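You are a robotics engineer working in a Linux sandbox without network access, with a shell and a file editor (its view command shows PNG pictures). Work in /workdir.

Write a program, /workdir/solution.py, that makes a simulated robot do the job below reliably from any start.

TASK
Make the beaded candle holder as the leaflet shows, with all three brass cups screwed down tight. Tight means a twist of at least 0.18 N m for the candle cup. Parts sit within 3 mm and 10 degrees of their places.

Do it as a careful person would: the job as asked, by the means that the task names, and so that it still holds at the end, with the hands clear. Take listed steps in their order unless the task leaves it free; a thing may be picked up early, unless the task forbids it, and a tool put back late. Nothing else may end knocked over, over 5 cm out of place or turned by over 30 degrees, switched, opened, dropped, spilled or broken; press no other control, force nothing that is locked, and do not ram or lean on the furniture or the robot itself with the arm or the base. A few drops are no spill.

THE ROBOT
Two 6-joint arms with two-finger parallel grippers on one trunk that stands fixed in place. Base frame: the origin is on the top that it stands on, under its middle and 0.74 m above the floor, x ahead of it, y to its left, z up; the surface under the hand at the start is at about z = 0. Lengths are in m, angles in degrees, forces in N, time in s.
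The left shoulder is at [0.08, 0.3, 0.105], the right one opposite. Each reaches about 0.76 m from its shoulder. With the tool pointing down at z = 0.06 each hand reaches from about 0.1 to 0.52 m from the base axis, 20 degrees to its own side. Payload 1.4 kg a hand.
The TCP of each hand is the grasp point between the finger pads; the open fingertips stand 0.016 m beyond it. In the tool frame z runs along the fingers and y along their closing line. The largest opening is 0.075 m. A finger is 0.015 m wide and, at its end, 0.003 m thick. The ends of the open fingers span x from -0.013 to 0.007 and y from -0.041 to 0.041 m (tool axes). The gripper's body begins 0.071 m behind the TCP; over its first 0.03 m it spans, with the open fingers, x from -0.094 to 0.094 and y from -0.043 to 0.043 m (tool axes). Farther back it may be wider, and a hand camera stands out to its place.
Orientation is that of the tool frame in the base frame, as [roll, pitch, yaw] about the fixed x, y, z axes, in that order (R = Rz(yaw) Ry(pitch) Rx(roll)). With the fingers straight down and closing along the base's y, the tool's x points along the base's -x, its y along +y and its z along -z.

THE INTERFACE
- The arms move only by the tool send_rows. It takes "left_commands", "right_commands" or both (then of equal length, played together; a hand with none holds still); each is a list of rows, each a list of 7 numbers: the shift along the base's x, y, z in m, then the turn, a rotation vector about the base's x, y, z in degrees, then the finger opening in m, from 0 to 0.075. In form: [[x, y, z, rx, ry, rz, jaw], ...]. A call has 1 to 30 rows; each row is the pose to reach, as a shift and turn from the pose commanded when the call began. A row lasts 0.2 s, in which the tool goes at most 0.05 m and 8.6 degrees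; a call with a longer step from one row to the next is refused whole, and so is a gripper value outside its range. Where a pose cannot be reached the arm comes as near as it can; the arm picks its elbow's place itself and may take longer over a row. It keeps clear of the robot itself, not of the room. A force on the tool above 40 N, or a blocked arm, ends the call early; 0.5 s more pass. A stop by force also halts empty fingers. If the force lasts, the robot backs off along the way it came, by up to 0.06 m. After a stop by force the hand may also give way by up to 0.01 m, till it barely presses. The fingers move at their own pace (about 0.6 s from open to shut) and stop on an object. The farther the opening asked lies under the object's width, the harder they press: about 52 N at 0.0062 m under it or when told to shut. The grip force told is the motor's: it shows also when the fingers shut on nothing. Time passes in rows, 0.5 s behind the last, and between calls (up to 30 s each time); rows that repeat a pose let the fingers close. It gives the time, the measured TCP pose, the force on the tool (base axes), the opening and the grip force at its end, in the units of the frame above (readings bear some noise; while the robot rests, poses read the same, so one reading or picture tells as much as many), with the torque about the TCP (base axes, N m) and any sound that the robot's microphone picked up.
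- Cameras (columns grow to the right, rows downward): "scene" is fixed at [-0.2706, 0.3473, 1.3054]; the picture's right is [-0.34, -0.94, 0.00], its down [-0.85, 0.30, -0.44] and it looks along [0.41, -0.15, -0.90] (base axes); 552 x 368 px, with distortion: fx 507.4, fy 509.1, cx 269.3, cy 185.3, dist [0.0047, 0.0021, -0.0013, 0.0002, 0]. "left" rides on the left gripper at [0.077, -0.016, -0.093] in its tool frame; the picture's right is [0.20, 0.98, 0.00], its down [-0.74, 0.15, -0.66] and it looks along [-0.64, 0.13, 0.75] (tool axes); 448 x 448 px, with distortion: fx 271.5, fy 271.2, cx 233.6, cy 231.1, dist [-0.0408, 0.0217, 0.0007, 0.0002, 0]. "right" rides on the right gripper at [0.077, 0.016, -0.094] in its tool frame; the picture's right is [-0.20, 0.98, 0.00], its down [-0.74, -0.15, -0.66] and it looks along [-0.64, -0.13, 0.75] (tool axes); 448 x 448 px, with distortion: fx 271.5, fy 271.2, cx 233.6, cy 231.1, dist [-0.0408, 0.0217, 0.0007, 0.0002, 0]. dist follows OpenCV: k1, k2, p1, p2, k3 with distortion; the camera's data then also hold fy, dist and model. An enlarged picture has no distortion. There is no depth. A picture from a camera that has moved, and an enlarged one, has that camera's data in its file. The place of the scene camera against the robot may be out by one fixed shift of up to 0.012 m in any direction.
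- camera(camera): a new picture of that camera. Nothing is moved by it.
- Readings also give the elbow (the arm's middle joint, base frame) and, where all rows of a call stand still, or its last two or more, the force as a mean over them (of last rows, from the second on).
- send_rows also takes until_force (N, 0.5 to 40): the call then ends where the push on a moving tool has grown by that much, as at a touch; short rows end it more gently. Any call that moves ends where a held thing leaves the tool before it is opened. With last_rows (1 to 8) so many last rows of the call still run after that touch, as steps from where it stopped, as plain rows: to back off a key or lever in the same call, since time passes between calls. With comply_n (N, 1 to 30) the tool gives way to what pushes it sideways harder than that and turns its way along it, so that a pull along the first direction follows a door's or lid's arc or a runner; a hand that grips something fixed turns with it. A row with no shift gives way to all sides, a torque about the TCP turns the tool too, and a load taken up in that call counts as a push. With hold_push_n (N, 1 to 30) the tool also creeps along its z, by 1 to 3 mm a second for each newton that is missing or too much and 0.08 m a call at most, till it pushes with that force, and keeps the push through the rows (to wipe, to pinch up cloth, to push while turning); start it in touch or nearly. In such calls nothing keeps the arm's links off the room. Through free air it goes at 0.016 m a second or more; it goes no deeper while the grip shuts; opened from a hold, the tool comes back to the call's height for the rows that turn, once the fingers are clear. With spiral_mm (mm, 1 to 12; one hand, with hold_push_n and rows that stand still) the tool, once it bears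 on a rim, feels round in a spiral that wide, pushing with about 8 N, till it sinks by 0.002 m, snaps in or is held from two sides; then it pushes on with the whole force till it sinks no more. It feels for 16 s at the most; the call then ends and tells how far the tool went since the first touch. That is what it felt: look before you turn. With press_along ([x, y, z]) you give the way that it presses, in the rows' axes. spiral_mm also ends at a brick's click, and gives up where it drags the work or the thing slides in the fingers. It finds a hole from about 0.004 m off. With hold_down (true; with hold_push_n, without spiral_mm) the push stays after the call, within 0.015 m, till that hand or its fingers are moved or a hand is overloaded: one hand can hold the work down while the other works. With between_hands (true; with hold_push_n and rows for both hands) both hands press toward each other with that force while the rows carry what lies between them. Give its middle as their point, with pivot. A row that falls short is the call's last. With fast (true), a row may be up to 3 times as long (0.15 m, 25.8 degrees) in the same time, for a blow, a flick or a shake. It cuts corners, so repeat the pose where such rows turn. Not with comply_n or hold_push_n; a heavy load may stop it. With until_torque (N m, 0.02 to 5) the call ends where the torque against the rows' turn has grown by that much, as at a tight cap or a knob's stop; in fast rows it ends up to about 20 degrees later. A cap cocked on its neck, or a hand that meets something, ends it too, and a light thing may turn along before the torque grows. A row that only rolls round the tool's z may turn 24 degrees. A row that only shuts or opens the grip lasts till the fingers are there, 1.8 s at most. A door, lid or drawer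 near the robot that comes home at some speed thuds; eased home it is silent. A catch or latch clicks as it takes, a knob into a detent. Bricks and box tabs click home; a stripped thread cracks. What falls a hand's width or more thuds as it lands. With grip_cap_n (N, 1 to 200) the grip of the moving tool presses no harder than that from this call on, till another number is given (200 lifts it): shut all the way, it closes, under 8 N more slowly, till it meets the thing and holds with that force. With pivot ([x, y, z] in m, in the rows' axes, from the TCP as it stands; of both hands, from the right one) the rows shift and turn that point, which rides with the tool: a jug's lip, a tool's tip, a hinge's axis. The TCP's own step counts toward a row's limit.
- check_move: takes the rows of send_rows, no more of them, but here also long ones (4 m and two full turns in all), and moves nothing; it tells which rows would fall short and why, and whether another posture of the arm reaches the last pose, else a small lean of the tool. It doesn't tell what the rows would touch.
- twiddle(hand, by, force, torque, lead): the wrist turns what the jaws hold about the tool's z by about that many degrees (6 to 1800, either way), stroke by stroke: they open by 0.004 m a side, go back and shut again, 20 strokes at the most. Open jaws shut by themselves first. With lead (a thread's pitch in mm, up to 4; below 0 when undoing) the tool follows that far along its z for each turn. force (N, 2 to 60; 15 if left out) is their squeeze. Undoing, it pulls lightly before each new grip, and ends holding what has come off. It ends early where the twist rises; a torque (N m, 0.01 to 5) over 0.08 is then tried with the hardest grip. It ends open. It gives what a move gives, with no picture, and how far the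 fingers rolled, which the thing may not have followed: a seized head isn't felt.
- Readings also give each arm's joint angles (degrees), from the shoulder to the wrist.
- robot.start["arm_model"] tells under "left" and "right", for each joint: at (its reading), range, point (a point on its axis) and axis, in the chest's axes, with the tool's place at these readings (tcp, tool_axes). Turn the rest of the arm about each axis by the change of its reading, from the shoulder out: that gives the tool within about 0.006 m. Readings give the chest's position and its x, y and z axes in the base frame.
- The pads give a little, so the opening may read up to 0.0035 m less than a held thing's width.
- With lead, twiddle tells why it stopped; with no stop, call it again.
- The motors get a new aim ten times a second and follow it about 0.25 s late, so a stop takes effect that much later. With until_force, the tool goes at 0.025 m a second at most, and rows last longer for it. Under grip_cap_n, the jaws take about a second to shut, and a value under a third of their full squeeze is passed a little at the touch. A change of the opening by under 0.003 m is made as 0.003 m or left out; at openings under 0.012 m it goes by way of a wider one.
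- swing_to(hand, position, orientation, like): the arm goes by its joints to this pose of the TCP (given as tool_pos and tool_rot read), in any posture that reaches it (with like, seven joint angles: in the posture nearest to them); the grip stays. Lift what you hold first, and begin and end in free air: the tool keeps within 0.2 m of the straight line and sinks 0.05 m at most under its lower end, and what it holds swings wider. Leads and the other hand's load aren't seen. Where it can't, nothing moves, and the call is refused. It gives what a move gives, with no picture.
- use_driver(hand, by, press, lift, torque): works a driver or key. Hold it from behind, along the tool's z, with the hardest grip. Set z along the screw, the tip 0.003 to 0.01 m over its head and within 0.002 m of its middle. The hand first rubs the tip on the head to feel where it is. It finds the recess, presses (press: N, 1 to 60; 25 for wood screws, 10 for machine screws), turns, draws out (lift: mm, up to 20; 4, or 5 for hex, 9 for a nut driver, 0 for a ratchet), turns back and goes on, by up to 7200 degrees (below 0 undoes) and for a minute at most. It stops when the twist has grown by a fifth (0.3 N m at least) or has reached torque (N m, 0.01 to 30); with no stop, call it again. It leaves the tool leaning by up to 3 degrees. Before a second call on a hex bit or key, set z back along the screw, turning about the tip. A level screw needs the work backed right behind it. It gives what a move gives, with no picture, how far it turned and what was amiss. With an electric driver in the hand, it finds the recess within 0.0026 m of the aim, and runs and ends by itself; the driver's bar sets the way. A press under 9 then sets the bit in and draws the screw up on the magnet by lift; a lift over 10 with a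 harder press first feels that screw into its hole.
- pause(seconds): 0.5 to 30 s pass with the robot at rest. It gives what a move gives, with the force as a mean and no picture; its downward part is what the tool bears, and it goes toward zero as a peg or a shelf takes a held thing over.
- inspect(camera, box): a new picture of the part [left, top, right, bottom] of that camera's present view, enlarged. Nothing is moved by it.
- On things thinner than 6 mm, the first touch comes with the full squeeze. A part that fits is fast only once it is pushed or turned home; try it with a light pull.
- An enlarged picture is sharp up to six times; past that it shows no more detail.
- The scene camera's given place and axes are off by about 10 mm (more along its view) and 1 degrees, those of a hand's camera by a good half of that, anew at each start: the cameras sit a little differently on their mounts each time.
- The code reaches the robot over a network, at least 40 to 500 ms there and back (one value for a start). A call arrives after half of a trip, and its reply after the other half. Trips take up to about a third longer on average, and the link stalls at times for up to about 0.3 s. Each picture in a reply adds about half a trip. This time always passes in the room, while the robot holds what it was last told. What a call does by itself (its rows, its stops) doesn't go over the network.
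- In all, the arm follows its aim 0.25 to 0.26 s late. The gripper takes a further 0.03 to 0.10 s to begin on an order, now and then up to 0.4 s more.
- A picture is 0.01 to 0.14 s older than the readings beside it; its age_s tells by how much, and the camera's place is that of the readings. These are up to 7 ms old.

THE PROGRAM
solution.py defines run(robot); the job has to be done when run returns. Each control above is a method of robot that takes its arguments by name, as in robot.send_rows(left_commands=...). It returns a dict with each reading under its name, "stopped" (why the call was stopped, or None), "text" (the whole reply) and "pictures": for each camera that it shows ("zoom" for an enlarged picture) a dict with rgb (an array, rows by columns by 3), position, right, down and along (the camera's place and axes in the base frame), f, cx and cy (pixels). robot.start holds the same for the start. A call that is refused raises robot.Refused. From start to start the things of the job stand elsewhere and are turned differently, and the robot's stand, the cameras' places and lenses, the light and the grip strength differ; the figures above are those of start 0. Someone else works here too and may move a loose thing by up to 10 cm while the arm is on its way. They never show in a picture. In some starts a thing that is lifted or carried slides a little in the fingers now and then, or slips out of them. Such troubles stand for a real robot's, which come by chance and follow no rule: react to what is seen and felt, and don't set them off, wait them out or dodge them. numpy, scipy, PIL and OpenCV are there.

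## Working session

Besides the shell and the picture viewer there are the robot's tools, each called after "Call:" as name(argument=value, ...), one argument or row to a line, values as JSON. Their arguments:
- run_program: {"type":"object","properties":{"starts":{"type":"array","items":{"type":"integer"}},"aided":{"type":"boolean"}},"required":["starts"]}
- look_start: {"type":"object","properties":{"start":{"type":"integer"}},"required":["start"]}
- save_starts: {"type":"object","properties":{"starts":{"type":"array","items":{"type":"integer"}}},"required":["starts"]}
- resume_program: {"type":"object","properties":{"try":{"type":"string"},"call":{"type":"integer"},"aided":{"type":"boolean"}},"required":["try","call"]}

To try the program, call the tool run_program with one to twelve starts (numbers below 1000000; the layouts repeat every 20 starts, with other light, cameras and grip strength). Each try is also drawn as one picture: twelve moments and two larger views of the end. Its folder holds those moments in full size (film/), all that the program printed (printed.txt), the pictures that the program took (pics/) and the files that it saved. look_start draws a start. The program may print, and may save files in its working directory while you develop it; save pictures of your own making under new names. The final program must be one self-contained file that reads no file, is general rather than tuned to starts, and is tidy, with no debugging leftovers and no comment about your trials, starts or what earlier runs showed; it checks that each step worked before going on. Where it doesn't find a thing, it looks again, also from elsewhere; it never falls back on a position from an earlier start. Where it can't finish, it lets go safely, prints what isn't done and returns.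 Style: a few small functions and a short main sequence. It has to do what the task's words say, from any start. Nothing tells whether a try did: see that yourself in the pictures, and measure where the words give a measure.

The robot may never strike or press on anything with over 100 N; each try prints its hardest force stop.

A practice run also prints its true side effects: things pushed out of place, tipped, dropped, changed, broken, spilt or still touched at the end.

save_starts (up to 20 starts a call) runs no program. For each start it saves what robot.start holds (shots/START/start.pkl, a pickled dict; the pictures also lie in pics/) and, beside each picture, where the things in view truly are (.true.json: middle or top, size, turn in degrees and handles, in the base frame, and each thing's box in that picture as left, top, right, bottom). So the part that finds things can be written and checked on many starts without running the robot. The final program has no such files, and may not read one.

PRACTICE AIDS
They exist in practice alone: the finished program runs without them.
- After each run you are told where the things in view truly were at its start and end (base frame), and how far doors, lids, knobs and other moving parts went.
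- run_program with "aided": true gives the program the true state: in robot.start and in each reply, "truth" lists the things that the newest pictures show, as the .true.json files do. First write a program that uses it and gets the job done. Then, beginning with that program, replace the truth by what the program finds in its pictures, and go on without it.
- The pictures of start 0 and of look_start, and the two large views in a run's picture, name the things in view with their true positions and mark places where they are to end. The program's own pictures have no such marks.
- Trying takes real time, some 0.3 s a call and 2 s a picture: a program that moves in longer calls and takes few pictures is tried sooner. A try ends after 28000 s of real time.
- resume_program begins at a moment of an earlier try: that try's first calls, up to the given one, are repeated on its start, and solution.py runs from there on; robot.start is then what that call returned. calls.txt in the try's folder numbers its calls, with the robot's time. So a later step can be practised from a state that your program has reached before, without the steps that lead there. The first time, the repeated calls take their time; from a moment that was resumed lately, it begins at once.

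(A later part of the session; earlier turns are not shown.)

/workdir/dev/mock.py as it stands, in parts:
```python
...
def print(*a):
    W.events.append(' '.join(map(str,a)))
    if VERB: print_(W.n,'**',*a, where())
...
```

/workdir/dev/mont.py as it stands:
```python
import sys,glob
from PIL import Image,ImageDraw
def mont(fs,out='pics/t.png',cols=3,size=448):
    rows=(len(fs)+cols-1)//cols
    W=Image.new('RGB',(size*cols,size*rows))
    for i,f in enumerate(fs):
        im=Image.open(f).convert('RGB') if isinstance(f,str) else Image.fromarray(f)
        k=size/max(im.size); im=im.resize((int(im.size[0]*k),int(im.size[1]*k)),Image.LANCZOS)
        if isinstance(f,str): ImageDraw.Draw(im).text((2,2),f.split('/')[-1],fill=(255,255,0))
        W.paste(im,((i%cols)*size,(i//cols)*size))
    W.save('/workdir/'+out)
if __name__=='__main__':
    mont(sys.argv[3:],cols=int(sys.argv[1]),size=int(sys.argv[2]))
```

Call:
run_program(
  starts=[164,165,166,169,171,172,173,176,184,185],
)

```text
start 164: the program ran to its end; ended at 1796 s after 848 calls; force stops 0; side effects: none; picture: runs/044_start164/film.png
truly, at the start (base frame, m): large bead middle [0.194, -0.063, 0.017], turned -128.0 degrees; small bead middle [0.449, 0.27, 0.023], turned -137.0 degrees; large bead middle [0.337, 0.525, 0.018], turned 39.0 degrees; disc bead middle [0.261, 0.222, 0.02], turned 133.0 degrees; round bead middle [0.171, 0.275, 0.013], turned 72.0 degrees; large bead middle [0.357, -0.226, 0.017], turned -143.0 degrees; round bead middle [0.2, -0.196, 0.013], turned -85.0 degrees; disc bead middle [0.238, 0.476, 0.008], turned -31.0 degrees; faceted bead middle [0.341, 0.393, 0.024], turned 162.0 degrees; small bead middle [0.374, -0.025, 0.023], turned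 78.0 degrees; candle cup middle [0.412, 0.414, 0.03], turned 77.0 degrees; candle cup middle [0.249, 0.307, 0.03], turned 15.0 degrees; candle cup middle [0.207, 0.051, 0.02], turned 158.0 degrees; slate foot middle [0.355, 0.135, 0.086], turned -90.0 degrees; candle board middle [0.355, 0.135, 0.006], turned -90.0 degrees; candle holder leaflet middle [0.613, 0.093, 0.133], turned -86.0 degrees
truly, at the end (base frame, m): large bead middle [0.355, 0.045, 0.048], turned -161.0 degrees; large bead middle [0.357, 0.224, 0.048], turned -111.0 degrees; disc bead middle [0.355, 0.044, 0.099], turned 114.0 degrees; round bead middle [0.355, 0.134, 0.094], turned 114.0 degrees; large bead middle [0.356, 0.135, 0.048], turned -106.0 degrees; round bead middle [0.355, 0.045, 0.078], turned -44.0 degrees; disc bead middle [0.356, 0.134, 0.073], turned -101.0 degrees; faceted bead middle [0.355, 0.044, 0.119], turned 103.0 degrees; small bead middle [0.356, 0.044, 0.141], turned 28.0 degrees; candle cup middle [0.356, 0.224, 0.104], turned 29.0 degrees; candle cup middle [0.355, 0.044, 0.17], turned -86.0 degrees; candle cup middle [0.355, 0.134, 0.125], turned -65.0 degrees; polish bottle middle [0.245, -0.51, 0.041], turned -90.0 degrees; oil vial middle [0.145, -0.545, 0.034], turned -90.0 degrees; care kit leaflet middle [0.464, -0.565, 0.133], turned -90.0 degrees; slate foot middle [0.355, 0.134, 0.086], turned -90.0 degrees
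Trouble: the large bead is not where it was

start 165: the program ran to its end; ended at 1542 s after 781 calls; force stops 0; side effects: none; picture: runs/044_start165/film.png
truly, at the start (base frame, m): large bead middle [0.405, -0.046, 0.029], turned -61.0 degrees; small bead middle [0.254, 0.084, 0.023], turned 144.0 degrees; large bead middle [0.176, 0.317, 0.017], turned 155.0 degrees; disc bead middle [0.375, -0.168, 0.02], turned 120.0 degrees; round bead middle [0.44, 0.493, 0.013], turned -70.0 degrees; large bead middle [0.193, -0.071, 0.017], turned 99.0 degrees; round bead middle [0.457, -0.164, 0.025], turned -79.0 degrees; disc bead middle [0.438, 0.258, 0.02], turned -107.0 degrees; faceted bead middle [0.212, 0.138, 0.015], turned -31.0 degrees; small bead middle [0.439, -0.229, 0.011], turned 54.0 degrees; candle cup middle [0.29, 0.323, 0.03], turned 53.0 degrees; candle cup middle [0.27, -0.112, 0.03], turned -77.0 degrees; slate foot middle [0.355, 0.135, 0.086], turned -90.0 degrees; candle board middle [0.355, 0.135, 0.006], turned -90.0 degrees; candle holder leaflet middle [0.615, 0.167, 0.133], turned -90.0 degrees; polish bottle middle [0.245, -0.51, 0.041], turned -90.0 degrees
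truly, at the end (base frame, m): large bead middle [0.356, 0.223, 0.048], turned -25.0 degrees; large bead middle [0.355, 0.045, 0.048], turned -135.0 degrees; disc bead middle [0.356, 0.134, 0.073], turned 149.0 degrees; round bead middle [0.355, 0.133, 0.094], turned -126.0 degrees; large bead middle [0.355, 0.133, 0.048], turned 152.0 degrees; round bead middle [0.354, 0.044, 0.078], turned -51.0 degrees; disc bead middle [0.355, 0.044, 0.099], turned -59.0 degrees; faceted bead middle [0.355, 0.044, 0.119], turned -134.0 degrees; small bead middle [0.355, 0.044, 0.141], turned 88.0 degrees; candle cup middle [0.355, 0.224, 0.104], turned 21.0 degrees; candle cup middle [0.355, 0.044, 0.17], turned 113.0 degrees; candle cup middle [0.355, 0.134, 0.125], turned -63.0 degrees; polish bottle middle [0.245, -0.51, 0.041], turned -90.0 degrees; oil vial middle [0.145, -0.545, 0.034], turned -90.0 degrees; care kit leaflet middle [0.464, -0.565, 0.133], turned -90.0 degrees

start 166: the program ran to its end; ended at 1525 s after 875 calls; force stops 0; side effects: none; picture: runs/044_start166/film.png
truly, at the start (base frame, m): large bead middle [0.231, -0.008, 0.029], turned 60.0 degrees; small bead middle [0.154, 0.565, 0.011], turned -131.0 degrees; large bead middle [0.333, 0.44, 0.029], turned 177.0 degrees; disc bead middle [0.316, -0.122, 0.008], turned -58.0 degrees; round bead middle [0.139, 0.138, 0.013], turned -8.0 degrees; large bead middle [0.504, -0.167, 0.017], turned -5.0 degrees; round bead middle [0.194, 0.101, 0.025], turned 68.0 degrees; disc bead middle [0.335, 0.577, 0.008], turned -179.0 degrees; faceted bead middle [0.15, 0.419, 0.012], turned -134.0 degrees; small bead middle [0.234, 0.17, 0.023], turned -112.0 degrees; candle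 cup middle [0.394, 0.35, 0.03], turned -146.0 degrees; candle cup middle [0.306, 0.026, 0.03], turned -152.0 degrees; candle cup middle [0.396, 0.064, 0.03], turned 24.0 degrees; slate foot middle [0.305, 0.235, 0.086], turned -90.0 degrees; candle board middle [0.305, 0.235, 0.006], turned -90.0 degrees; polish bottle middle [0.195, -0.41, 0.041], turned -90.0 degrees
truly, at the end (base frame, m): large bead middle [0.306, 0.235, 0.048], turned 96.0 degrees; large bead middle [0.306, 0.324, 0.048], turned 148.0 degrees; disc bead middle [0.306, 0.234, 0.073], turned -14.0 degrees; round bead middle [0.305, 0.234, 0.094], turned 14.0 degrees; large bead middle [0.305, 0.145, 0.048], turned 61.0 degrees; round bead middle [0.306, 0.144, 0.078], turned 86.0 degrees; disc bead middle [0.305, 0.144, 0.099], turned 100.0 degrees; faceted bead middle [0.305, 0.144, 0.119], turned -169.0 degrees; small bead middle [0.305, 0.144, 0.141], turned -144.0 degrees; candle cup middle [0.307, 0.324, 0.104], turned -134.0 degrees; candle cup middle [0.306, 0.234, 0.125], turned -135.0 degrees; candle cup middle [0.306, 0.144, 0.17], turned -16.0 degrees; polish bottle middle [0.195, -0.41, 0.041], turned -90.0 degrees; care kit leaflet middle [0.414, -0.465, 0.133], turned -90.0 degrees; oil vial middle [0.095, -0.445, 0.034], turned -90.0 degrees; slate foot middle [0.306, 0.234, 0.086], turned -90.0 degrees
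Trouble: the large bead is not where it was
Trouble: the large bead is not in its place

start 169: the program ran to its end; ended at 1590 s after 764 calls; force stops 0; side effects: none; picture: runs/044_start169/film.png
truly, at the start (base frame, m): large bead middle [0.309, -0.176, 0.029], turned 0.0 degrees; small bead middle [0.45, 0.283, 0.023], turned 44.0 degrees; large bead middle [0.359, 0.469, 0.017], turned 12.0 degrees; disc bead middle [0.263, 0.117, 0.02], turned 64.0 degrees; round bead middle [0.197, 0.262, 0.013], turned 83.0 degrees; large bead middle [0.507, -0.288, 0.017], turned -76.0 degrees; round bead middle [0.277, -0.033, 0.025], turned -106.0 degrees; disc bead middle [0.403, 0.353, 0.015], turned 27.0 degrees; faceted bead middle [0.255, 0.332, 0.024], turned -17.0 degrees; small bead middle [0.166, -0.104, 0.011], turned -105.0 degrees; candle cup middle [0.27, 0.392, 0.018], turned 10.0 degrees; candle cup middle [0.377, -0.139, 0.03], turned -146.0 degrees; slate foot middle [0.355, 0.035, 0.086], turned -90.0 degrees; candle board middle [0.355, 0.035, 0.006], turned -90.0 degrees; candle holder leaflet middle [0.615, 0.02, 0.133], turned -89.0 degrees; polish bottle middle [0.245, -0.61, 0.041], turned -90.0 degrees
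truly, at the end (base frame, m): large bead middle [0.356, 0.035, 0.048], turned 21.0 degrees; small bead middle [0.356, 0.125, 0.075], turned 12.0 degrees; large bead middle [0.357, 0.126, 0.048], turned -52.0 degrees; disc bead middle [0.357, 0.035, 0.073], turned 52.0 degrees; round bead middle [0.356, 0.035, 0.094], turned 9.0 degrees; large bead middle [0.355, -0.055, 0.048], turned -50.0 degrees; round bead middle [0.356, -0.056, 0.078], turned -124.0 degrees; disc bead middle [0.356, -0.054, 0.099], turned -101.0 degrees; faceted bead middle [0.356, -0.054, 0.119], turned -125.0 degrees; small bead middle [0.357, -0.055, 0.141], turned -125.0 degrees; candle cup middle [0.357, 0.125, 0.104], turned -65.0 degrees; candle cup middle [0.356, -0.055, 0.17], turned 63.0 degrees; candle cup middle [0.356, 0.035, 0.125], turned 144.0 degrees; polish bottle middle [0.245, -0.61, 0.041], turned -90.0 degrees; slate foot middle [0.356, 0.035, 0.086], turned -90.0 degrees; oil vial middle [0.145, -0.645, 0.034], turned -90.0 degrees

start 171: the program ran to its end; ended at 1539 s after 800 calls; force stops 0; side effects: none; picture: runs/044_start171/film.png
truly, at the start (base frame, m): large bead middle [0.543, -0.196, 0.018], turned -32.0 degrees; small bead middle [0.185, 0.344, 0.012], turned -42.0 degrees; large bead middle [0.274, 0.288, 0.029], turned 122.0 degrees; disc bead middle [0.381, -0.196, 0.008], turned 46.0 degrees; round bead middle [0.438, 0.417, 0.025], turned -67.0 degrees; large bead middle [0.399, -0.049, 0.029], turned -89.0 degrees; disc bead middle [0.457, 0.242, 0.02], turned -45.0 degrees; faceted bead middle [0.183, 0.227, 0.012], turned -17.0 degrees; small bead middle [0.467, -0.031, 0.023], turned 140.0 degrees; candle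 cup middle [0.335, 0.437, 0.03], turned -5.0 degrees; candle cup middle [0.326, -0.112, 0.03], turned -107.0 degrees; candle cup middle [0.253, -0.168, 0.03], turned -29.0 degrees; slate foot middle [0.355, 0.135, 0.086], turned -90.0 degrees; candle board middle [0.355, 0.135, 0.006], turned -90.0 degrees; candle holder leaflet middle [0.614, 0.149, 0.133], turned -91.0 degrees; polish bottle middle [0.245, -0.51, 0.041], turned -90.0 degrees
truly, at the end (base frame, m): large bead middle [0.354, 0.044, 0.048], turned -64.0 degrees; small bead middle [0.353, 0.045, 0.141], turned 163.0 degrees; large bead middle [0.355, 0.224, 0.048], turned 90.0 degrees; disc bead middle [0.353, 0.044, 0.099], turned 36.0 degrees; round bead middle [0.354, 0.134, 0.094], turned -110.0 degrees; large bead middle [0.354, 0.134, 0.048], turned -67.0 degrees; round bead middle [0.354, 0.044, 0.078], turned 71.0 degrees; disc bead middle [0.354, 0.134, 0.073], turned -32.0 degrees; faceted bead middle [0.354, 0.044, 0.119], turned 62.0 degrees; small bead middle [0.356, 0.223, 0.075], turned 133.0 degrees; candle cup middle [0.355, 0.224, 0.104], turned -65.0 degrees; candle cup middle [0.355, 0.134, 0.125], turned -94.0 degrees; candle cup middle [0.354, 0.044, 0.17], turned -27.0 degrees; polish bottle middle [0.245, -0.51, 0.041], turned -90.0 degrees; oil vial middle [0.145, -0.545, 0.034], turned -90.0 degrees; care kit leaflet middle [0.464, -0.565, 0.133], turned -90.0 degrees

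start 172: the program ran to its end; ended at 1503 s after 748 calls; force stops 0; side effects: none; picture: runs/044_start172/film.png
truly, at the start (base frame, m): large bead middle [0.392, -0.05, 0.029], turned 156.0 degrees; small bead middle [0.293, 0.285, 0.023], turned 103.0 degrees; large bead middle [0.384, 0.222, 0.029], turned 86.0 degrees; disc bead middle [0.455, -0.208, 0.008], turned -116.0 degrees; round bead middle [0.276, 0.417, 0.013], turned 51.0 degrees; large bead middle [0.271, -0.275, 0.017], turned 30.0 degrees; round bead middle [0.153, -0.037, 0.013], turned 119.0 degrees; disc bead middle [0.407, 0.32, 0.02], turned 5.0 degrees; faceted bead middle [0.156, 0.108, 0.012], turned -62.0 degrees; small bead middle [0.218, -0.145, 0.023], turned 138.0 degrees; candle cup middle [0.384, 0.381, 0.03], turned 101.0 degrees; candle cup middle [0.343, 0.284, 0.03], turned 90.0 degrees; candle cup middle [0.144, 0.231, 0.018], turned 37.0 degrees; candle holder leaflet middle [0.561, 0.149, 0.133], turned -91.0 degrees; slate foot middle [0.305, 0.085, 0.086], turned -90.0 degrees; candle board middle [0.305, 0.085, 0.006], turned -90.0 degrees
truly, at the end (base frame, m): large bead middle [0.306, 0.084, 0.048], turned 173.0 degrees; small bead middle [0.304, -0.006, 0.141], turned 52.0 degrees; large bead middle [0.304, 0.174, 0.048], turned 78.0 degrees; disc bead middle [0.305, 0.083, 0.073], turned -77.0 degrees; round bead middle [0.305, 0.085, 0.094], turned -46.0 degrees; large bead middle [0.306, -0.006, 0.048], turned 72.0 degrees; round bead middle [0.305, -0.006, 0.078], turned 130.0 degrees; disc bead middle [0.304, -0.005, 0.099], turned 18.0 degrees; faceted bead middle [0.304, -0.006, 0.119], turned -107.0 degrees; small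 bead middle [0.305, 0.174, 0.075], turned -175.0 degrees; candle cup middle [0.305, 0.174, 0.104], turned 28.0 degrees; candle cup middle [0.305, 0.084, 0.125], turned 13.0 degrees; candle cup middle [0.305, -0.006, 0.17], turned -112.0 degrees; polish bottle middle [0.195, -0.56, 0.041], turned -90.0 degrees; care kit leaflet middle [0.414, -0.615, 0.133], turned -90.0 degrees; oil vial middle [0.095, -0.595, 0.034], turned -90.0 degrees

start 173: the program ran to its end; ended at 1612 s after 809 calls; force stops 0; side effects: none; picture: runs/044_start173/film.png
truly, at the start (base frame, m): large bead middle [0.477, -0.117, 0.029], turned -23.0 degrees; small bead middle [0.165, 0.365, 0.011], turned 101.0 degrees; disc bead middle [0.355, -0.2, 0.008], turned -60.0 degrees; round bead middle [0.375, 0.48, 0.013], turned -145.0 degrees; large bead middle [0.199, -0.017, 0.017], turned 141.0 degrees; round bead middle [0.425, -0.051, 0.025], turned 23.0 degrees; disc bead middle [0.216, 0.365, 0.015], turned 128.0 degrees; faceted bead middle [0.412, 0.331, 0.024], turned 109.0 degrees; small bead middle [0.445, 0.012, 0.023], turned 81.0 degrees; candle cup middle [0.292, 0.493, 0.018], turned -77.0 degrees; candle cup middle [0.338, -0.053, 0.03], turned -44.0 degrees; candle cup middle [0.229, -0.191, 0.018], turned -145.0 degrees; slate foot middle [0.355, 0.135, 0.086], turned -90.0 degrees; candle board middle [0.355, 0.135, 0.006], turned -90.0 degrees; polish bottle middle [0.245, -0.51, 0.041], turned -90.0 degrees; care kit leaflet middle [0.464, -0.565, 0.133], turned -90.0 degrees
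truly, at the end (base frame, m): large bead middle [0.354, 0.133, 0.048], turned -1.0 degrees; small bead middle [0.354, 0.044, 0.141], turned 56.0 degrees; large bead middle [0.354, 0.224, 0.048], turned -77.0 degrees; disc bead middle [0.354, 0.133, 0.073], turned -52.0 degrees; round bead middle [0.354, 0.133, 0.094], turned 148.0 degrees; large bead middle [0.354, 0.043, 0.048], turned 162.0 degrees; round bead middle [0.354, 0.043, 0.078], turned 42.0 degrees; disc bead middle [0.354, 0.044, 0.099], turned 78.0 degrees; faceted bead middle [0.354, 0.043, 0.119], turned 57.0 degrees; candle cup middle [0.355, 0.223, 0.104], turned -156.0 degrees; candle cup middle [0.355, 0.133, 0.125], turned -26.0 degrees; candle cup middle [0.355, 0.043, 0.17], turned -132.0 degrees; polish bottle middle [0.245, -0.51, 0.041], turned -90.0 degrees; care kit leaflet middle [0.464, -0.565, 0.133], turned -90.0 degrees; slate foot middle [0.355, 0.133, 0.086], turned -90.0 degrees; candle board middle [0.356, 0.134, 0.006], turned -90.0 degrees

start 176: the program ran to its end; ended at 1756 s after 922 calls; force stops 0; side effects: none; picture: runs/044_start176/film.png
truly, at the start (base frame, m): large bead middle [0.407, -0.055, 0.029], turned 158.0 degrees; small bead middle [0.399, 0.383, 0.023], turned -117.0 degrees; large bead middle [0.193, 0.556, 0.017], turned -180.0 degrees; disc bead middle [0.223, 0.055, 0.02], turned 8.0 degrees; round bead middle [0.213, 0.134, 0.025], turned 179.0 degrees; large bead middle [0.146, -0.005, 0.017], turned 66.0 degrees; round bead middle [0.334, -0.15, 0.013], turned -175.0 degrees; disc bead middle [0.151, 0.413, 0.008], turned 175.0 degrees; faceted bead middle [0.16, 0.363, 0.014], turned -19.0 degrees; small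 bead middle [0.254, 0.006, 0.023], turned 58.0 degrees; candle cup middle [0.413, 0.284, 0.03], turned 114.0 degrees; candle cup middle [0.213, 0.185, 0.03], turned 90.0 degrees; candle cup middle [0.391, 0.041, 0.03], turned -22.0 degrees; slate foot middle [0.305, 0.185, 0.086], turned -90.0 degrees; candle board middle [0.305, 0.185, 0.006], turned -90.0 degrees; candle holder leaflet middle [0.577, 0.212, 0.133], turned -90.0 degrees
truly, at the end (base frame, m): large bead middle [0.306, 0.186, 0.048], turned -164.0 degrees; large bead middle [0.307, 0.274, 0.048], turned 113.0 degrees; disc bead middle [0.306, 0.185, 0.073], turned 15.0 degrees; round bead middle [0.306, 0.185, 0.094], turned -127.0 degrees; large bead middle [0.306, 0.094, 0.048], turned 76.0 degrees; round bead middle [0.305, 0.096, 0.078], turned -159.0 degrees; disc bead middle [0.304, 0.096, 0.099], turned 171.0 degrees; faceted bead middle [0.304, 0.096, 0.119], turned -6.0 degrees; small bead middle [0.304, 0.095, 0.141], turned 60.0 degrees; candle cup middle [0.305, 0.095, 0.17], turned 109.0 degrees; candle cup middle [0.307, 0.275, 0.104], turned 76.0 degrees; candle cup middle [0.306, 0.185, 0.125], turned -61.0 degrees; polish bottle middle [0.195, -0.46, 0.041], turned -90.0 degrees; care kit leaflet middle [0.414, -0.515, 0.133], turned -90.0 degrees; oil vial middle [0.095, -0.495, 0.034], turned -90.0 degrees; slate foot middle [0.306, 0.185, 0.086], turned -91.0 degrees
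Trouble: the small bead is not where it was
Trouble: the candle cup is not in the fingers

start 184: the program ran to its end; ended at 1479 s after 756 calls; force stops 0; side effects: none; picture: runs/044_start184/film.png
truly, at the start (base frame, m): large bead middle [0.194, -0.063, 0.017], turned -128.0 degrees; small bead middle [0.449, 0.27, 0.023], turned -137.0 degrees; large bead middle [0.342, 0.519, 0.018], turned 56.0 degrees; disc bead middle [0.261, 0.222, 0.02], turned 133.0 degrees; round bead middle [0.171, 0.275, 0.013], turned 72.0 degrees; large bead middle [0.357, -0.226, 0.017], turned -143.0 degrees; round bead middle [0.2, -0.196, 0.013], turned -85.0 degrees; disc bead middle [0.238, 0.476, 0.008], turned -31.0 degrees; faceted bead middle [0.341, 0.393, 0.024], turned 162.0 degrees; small bead middle [0.374, -0.025, 0.023], turned 78.0 degrees; candle cup middle [0.412, 0.414, 0.03], turned 77.0 degrees; candle cup middle [0.249, 0.307, 0.03], turned 15.0 degrees; candle cup middle [0.207, 0.051, 0.02], turned 158.0 degrees; slate foot middle [0.355, 0.135, 0.086], turned -90.0 degrees; candle board middle [0.355, 0.135, 0.006], turned -90.0 degrees; candle holder leaflet middle [0.613, 0.093, 0.133], turned -86.0 degrees
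truly, at the end (base frame, m): large bead middle [0.353, 0.044, 0.048], turned -138.0 degrees; small bead middle [0.355, 0.224, 0.075], turned -140.0 degrees; large bead middle [0.355, 0.224, 0.048], turned -70.0 degrees; disc bead middle [0.353, 0.044, 0.099], turned 105.0 degrees; round bead middle [0.353, 0.134, 0.094], turned 116.0 degrees; large bead middle [0.354, 0.134, 0.048], turned -98.0 degrees; round bead middle [0.353, 0.044, 0.078], turned -38.0 degrees; disc bead middle [0.354, 0.134, 0.073], turned -108.0 degrees; faceted bead middle [0.353, 0.045, 0.119], turned 102.0 degrees; small bead middle [0.353, 0.045, 0.141], turned 35.0 degrees; candle cup middle [0.355, 0.224, 0.104], turned 28.0 degrees; candle cup middle [0.353, 0.044, 0.17], turned -98.0 degrees; candle cup middle [0.354, 0.134, 0.125], turned -66.0 degrees; care kit leaflet middle [0.464, -0.565, 0.133], turned -90.0 degrees; slate foot middle [0.354, 0.134, 0.086], turned -90.0 degrees

start 185: the program ran to its end; ended at 1592 s after 752 calls; force stops 0; side effects: none; picture: runs/044_start185/film.png
truly, at the start (base frame, m): large bead middle [0.405, -0.046, 0.029], turned -61.0 degrees; small bead middle [0.254, 0.084, 0.023], turned 144.0 degrees; large bead middle [0.176, 0.317, 0.017], turned 155.0 degrees; disc bead middle [0.375, -0.168, 0.02], turned 120.0 degrees; round bead middle [0.44, 0.493, 0.013], turned -70.0 degrees; large bead middle [0.193, -0.071, 0.017], turned 99.0 degrees; round bead middle [0.457, -0.164, 0.025], turned -79.0 degrees; disc bead middle [0.438, 0.258, 0.02], turned -107.0 degrees; faceted bead middle [0.212, 0.138, 0.015], turned -31.0 degrees; small bead middle [0.439, -0.229, 0.011], turned 54.0 degrees; candle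 cup middle [0.29, 0.323, 0.03], turned 53.0 degrees; candle cup middle [0.27, -0.112, 0.03], turned -77.0 degrees; slate foot middle [0.355, 0.135, 0.086], turned -90.0 degrees; candle board middle [0.355, 0.135, 0.006], turned -90.0 degrees; candle holder leaflet middle [0.615, 0.167, 0.133], turned -90.0 degrees; polish bottle middle [0.245, -0.51, 0.041], turned -90.0 degrees
truly, at the end (base frame, m): large bead middle [0.355, 0.224, 0.048], turned -34.0 degrees; small bead middle [0.354, 0.224, 0.075], turned -179.0 degrees; large bead middle [0.355, 0.045, 0.048], turned -121.0 degrees; disc bead middle [0.354, 0.134, 0.073], turned 149.0 degrees; round bead middle [0.354, 0.134, 0.094], turned -127.0 degrees; large bead middle [0.354, 0.134, 0.048], turned 141.0 degrees; round bead middle [0.355, 0.044, 0.078], turned -45.0 degrees; disc bead middle [0.355, 0.044, 0.099], turned -52.0 degrees; faceted bead middle [0.355, 0.044, 0.119], turned -141.0 degrees; small bead middle [0.355, 0.044, 0.141], turned 95.0 degrees; candle cup middle [0.355, 0.224, 0.104], turned -8.0 degrees; candle cup middle [0.355, 0.044, 0.17], turned 115.0 degrees; candle cup middle [0.355, 0.134, 0.125], turned -65.0 degrees; polish bottle middle [0.245, -0.51, 0.041], turned -90.0 degrees; care kit leaflet middle [0.464, -0.565, 0.133], turned -90.0 degrees
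```

```bash
cd /workdir; python dev/ends.py 044; ls runs/044_start166; grep -n . runs/044_start166/printed.txt runs/044_start176/printed.txt | head
```

```text
calls.txt
film
film.png
pics
printed.txt
solution.py
runs/044_start166/printed.txt:1:Trouble: the large bead is not where it was
runs/044_start166/printed.txt:2:Trouble: the large bead is not in its place
runs/044_start176/printed.txt:1:Trouble: the small bead is not where it was
runs/044_start176/printed.txt:2:Trouble: the candle cup is not in the fingers
```

View /workdir/pics/t.png

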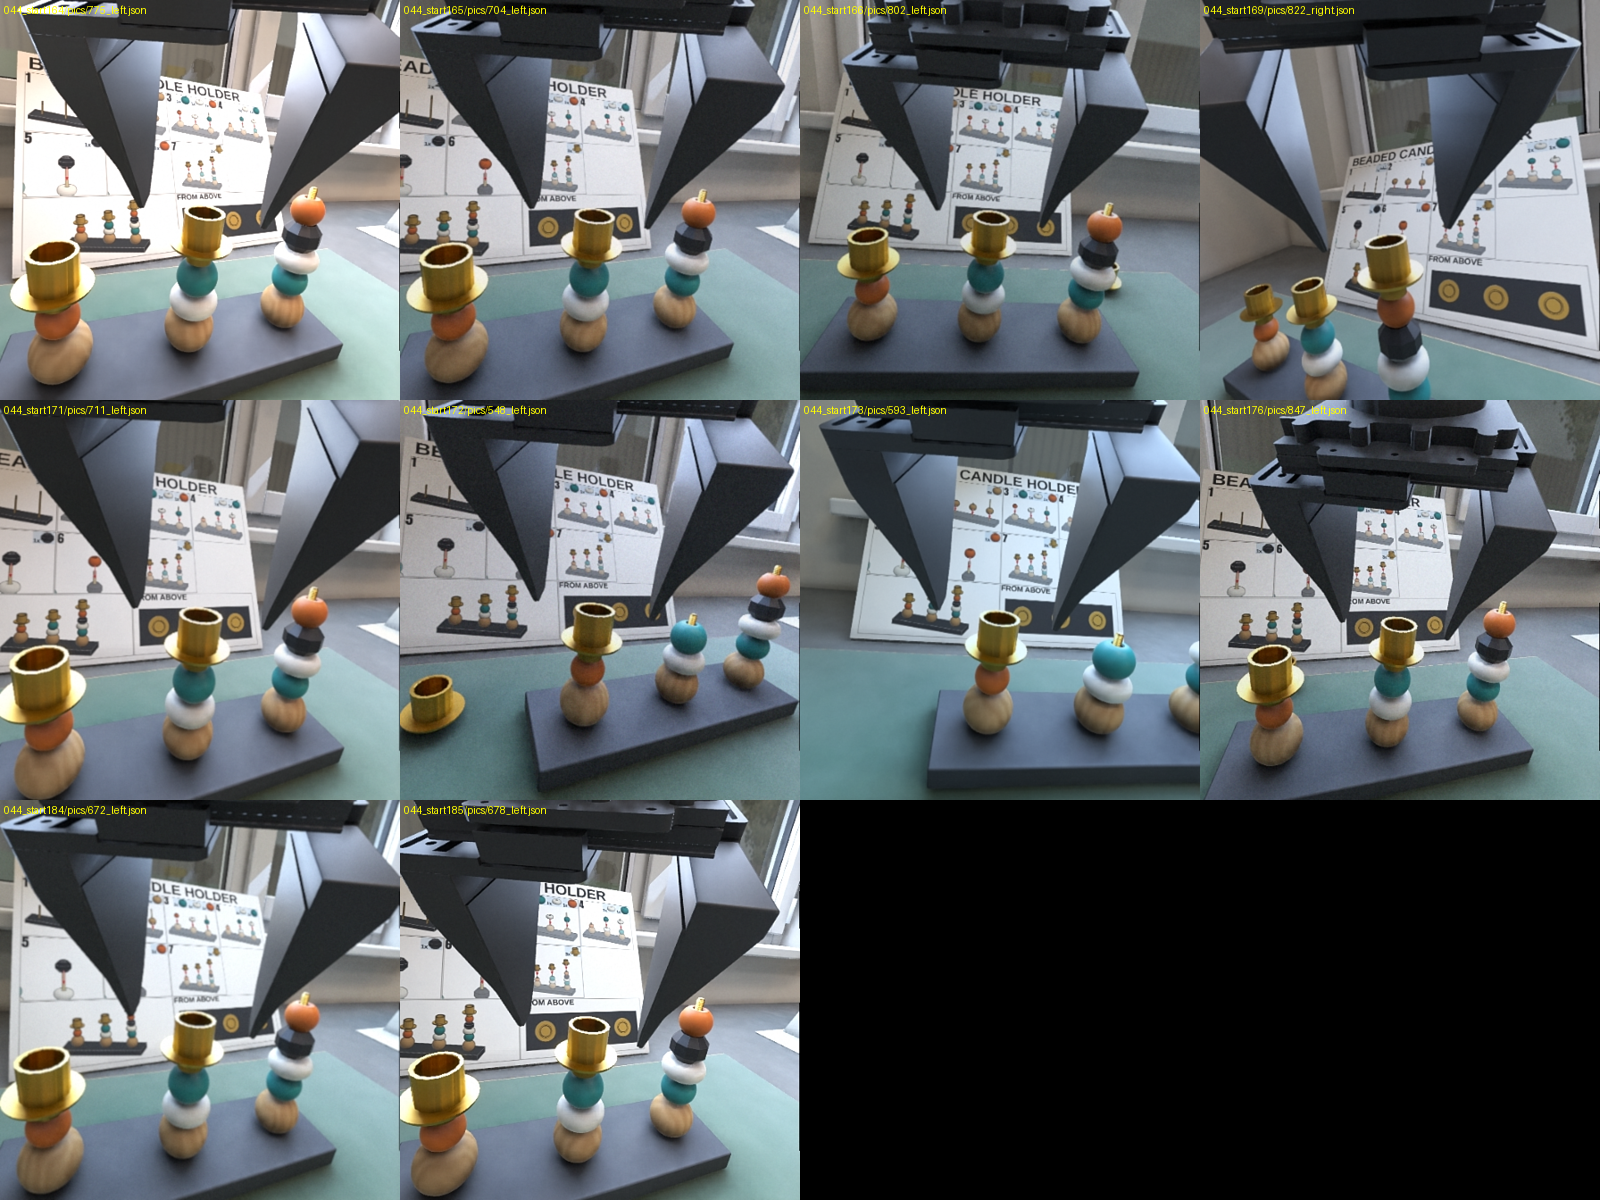

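```bash
cd /workdir; head -5 runs/044_start166/calls.txt | cut -c1-200; python - <<'E'
import re
for s in (166,176):
    L=open(f'/workdir/runs/044_start{s}/calls.txt').read().split('\n')
    seq=''.join({'send_rows':'.','camera':'C','inspect':'z'}.get(next((w for w in re.findall(r'\w+',l) if w in('send_rows','camera','inspect')),''),'?') for l in L)
    for i in range(0,len(seq),100): print(i,seq[i:i+100])
E
ls runs/044_start166/pics | grep png | sed -n 40,90p | tr '\n' ' '
```

```text
1 2.0 s send_rows
2 4.1 s send_rows
3 6.1 s send_rows
4 7.7 s send_rows
5 10.2 s send_rows
0 .....C.C.C.C.C.C.C.C.C.z.z.z.C.C.C.C..C.C.C.C.C.C.z.z.z.C.C.C.C.C.C...z....C.C.C.C.C.C.C.C.C.C.C.C..
100 .C.C.C.C.C.C.C.C.C...Cz.Cz.Cz..z.......z.Cz..Cz.....z.....Cz...z........z.Cz..Cz.....z......Cz....z.
200 ......z.Cz...Cz...z.....Cz.Cz.Cz.....C.C.C.C.C.C.C.C.C.C.C.C...C.C.C.C.C.C.C.C.C...Cz..Cz..z.......z
300 .Cz...Cz....z.....Cz..z.........z.Cz...Cz....z.....Cz..z.....z.Cz..Cz..z......Cz..z.....z.Cz...Cz..z
400 ......Cz..z.........z.Cz...Cz.....z......Cz..z......z.Cz...Cz..z.....Cz..z......z.Cz..Cz.....z.....C
500 z..z......z.Cz.Cz......z.z.Cz..Cz.....z.............................................................
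600 ...........................Cz...z........z.Cz...Cz..z...............................................
700 ..........................................Cz..z........z.Cz...Cz.....z..............................
800 .....................................................................Cz....?
0 .....C.C.C.C.C.C.C.C.C.z.z.z.C.C.C.C..C.C.C.C.C.C.z.z.z.C.C.C.C.C.C...z......z.Cz...Cz.z.....Cz..z..
100 ......z.Cz..Cz.z.....Cz....z.....z......z.Cz..Cz..z.....Cz..z....C.C.C.C.C.C.C.C.C.C.C.C...C.C.C.C.C
200 .C.C.C.C...Cz.Cz.Cz..z.........z.Cz..Cz....z......Cz..z.......z.Cz..Cz...z......Cz...z.......z.Cz..C
300 z.....z......Cz....z.......z.Cz...Cz..z.....Cz...z........z.Cz...Cz.z......Cz..z..z........z........
400 z......z.Cz...Cz...z.....Cz...z........z.Cz..Cz...z......Cz...z...........C.C.C.C.C.C.C.C.C.C.C.C...
500 C.C.C.C.C.C.C.C.C...Cz.Cz.Cz..z.......z.Cz..Cz.......z..............................................
600 .................................................Cz..z.........z.Cz...Cz.....z.z.Cz..Cz.......z.....
700 .....................................................................................Cz..z........z.
800 Cz...Cz..z..........................................................................................
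900 ................Cz....?
101_left.png 104_left.png 106_left.png 108_left.png 110_left.png 113_left.png 115_left.png 118_left.png 122_right.png 125_right.png 127_right.png 129_right.png 131_right.png 133_right.png 136_right.png 138_right.png 140_right.png 145_left.png 146_zoom.png 149_left.png 150_zoom.png 152_left.png 153_zoom.png 157_zoom.png 166_zoom.png 168_left.png 169_zoom.png 172_left.png 173_zoom.png 180_zoom.png 187_left.png 188_zoom.png 192_zoom.png 202_zoom.png 205_left.png 206_zoom.png 209_left.png 210_zoom.png 216_zoom.png 224_left.png 225_zoom.png 231_zoom.png 240_zoom.png 242_right.png 243_zoom.png 247_right.png 248_zoom.png 253_zoom.png 259_right.png 260_zoom.png 262_right.png 
```

```bash
cd /workdir/runs/044_start166/pics; ls *.png | sed -n 91,100p; python /workdir/dev/mont.py 4 400 253_zoom.png 259_right.png 260_zoom.png 262_right.png $(ls 26[3-9]*.png | head -4)
```

```text
263_zoom.png
266_right.png
267_zoom.png
273_left.png
275_left.png
277_left.png
279_left.png
282_left.png
284_left.png
286_left.png
```

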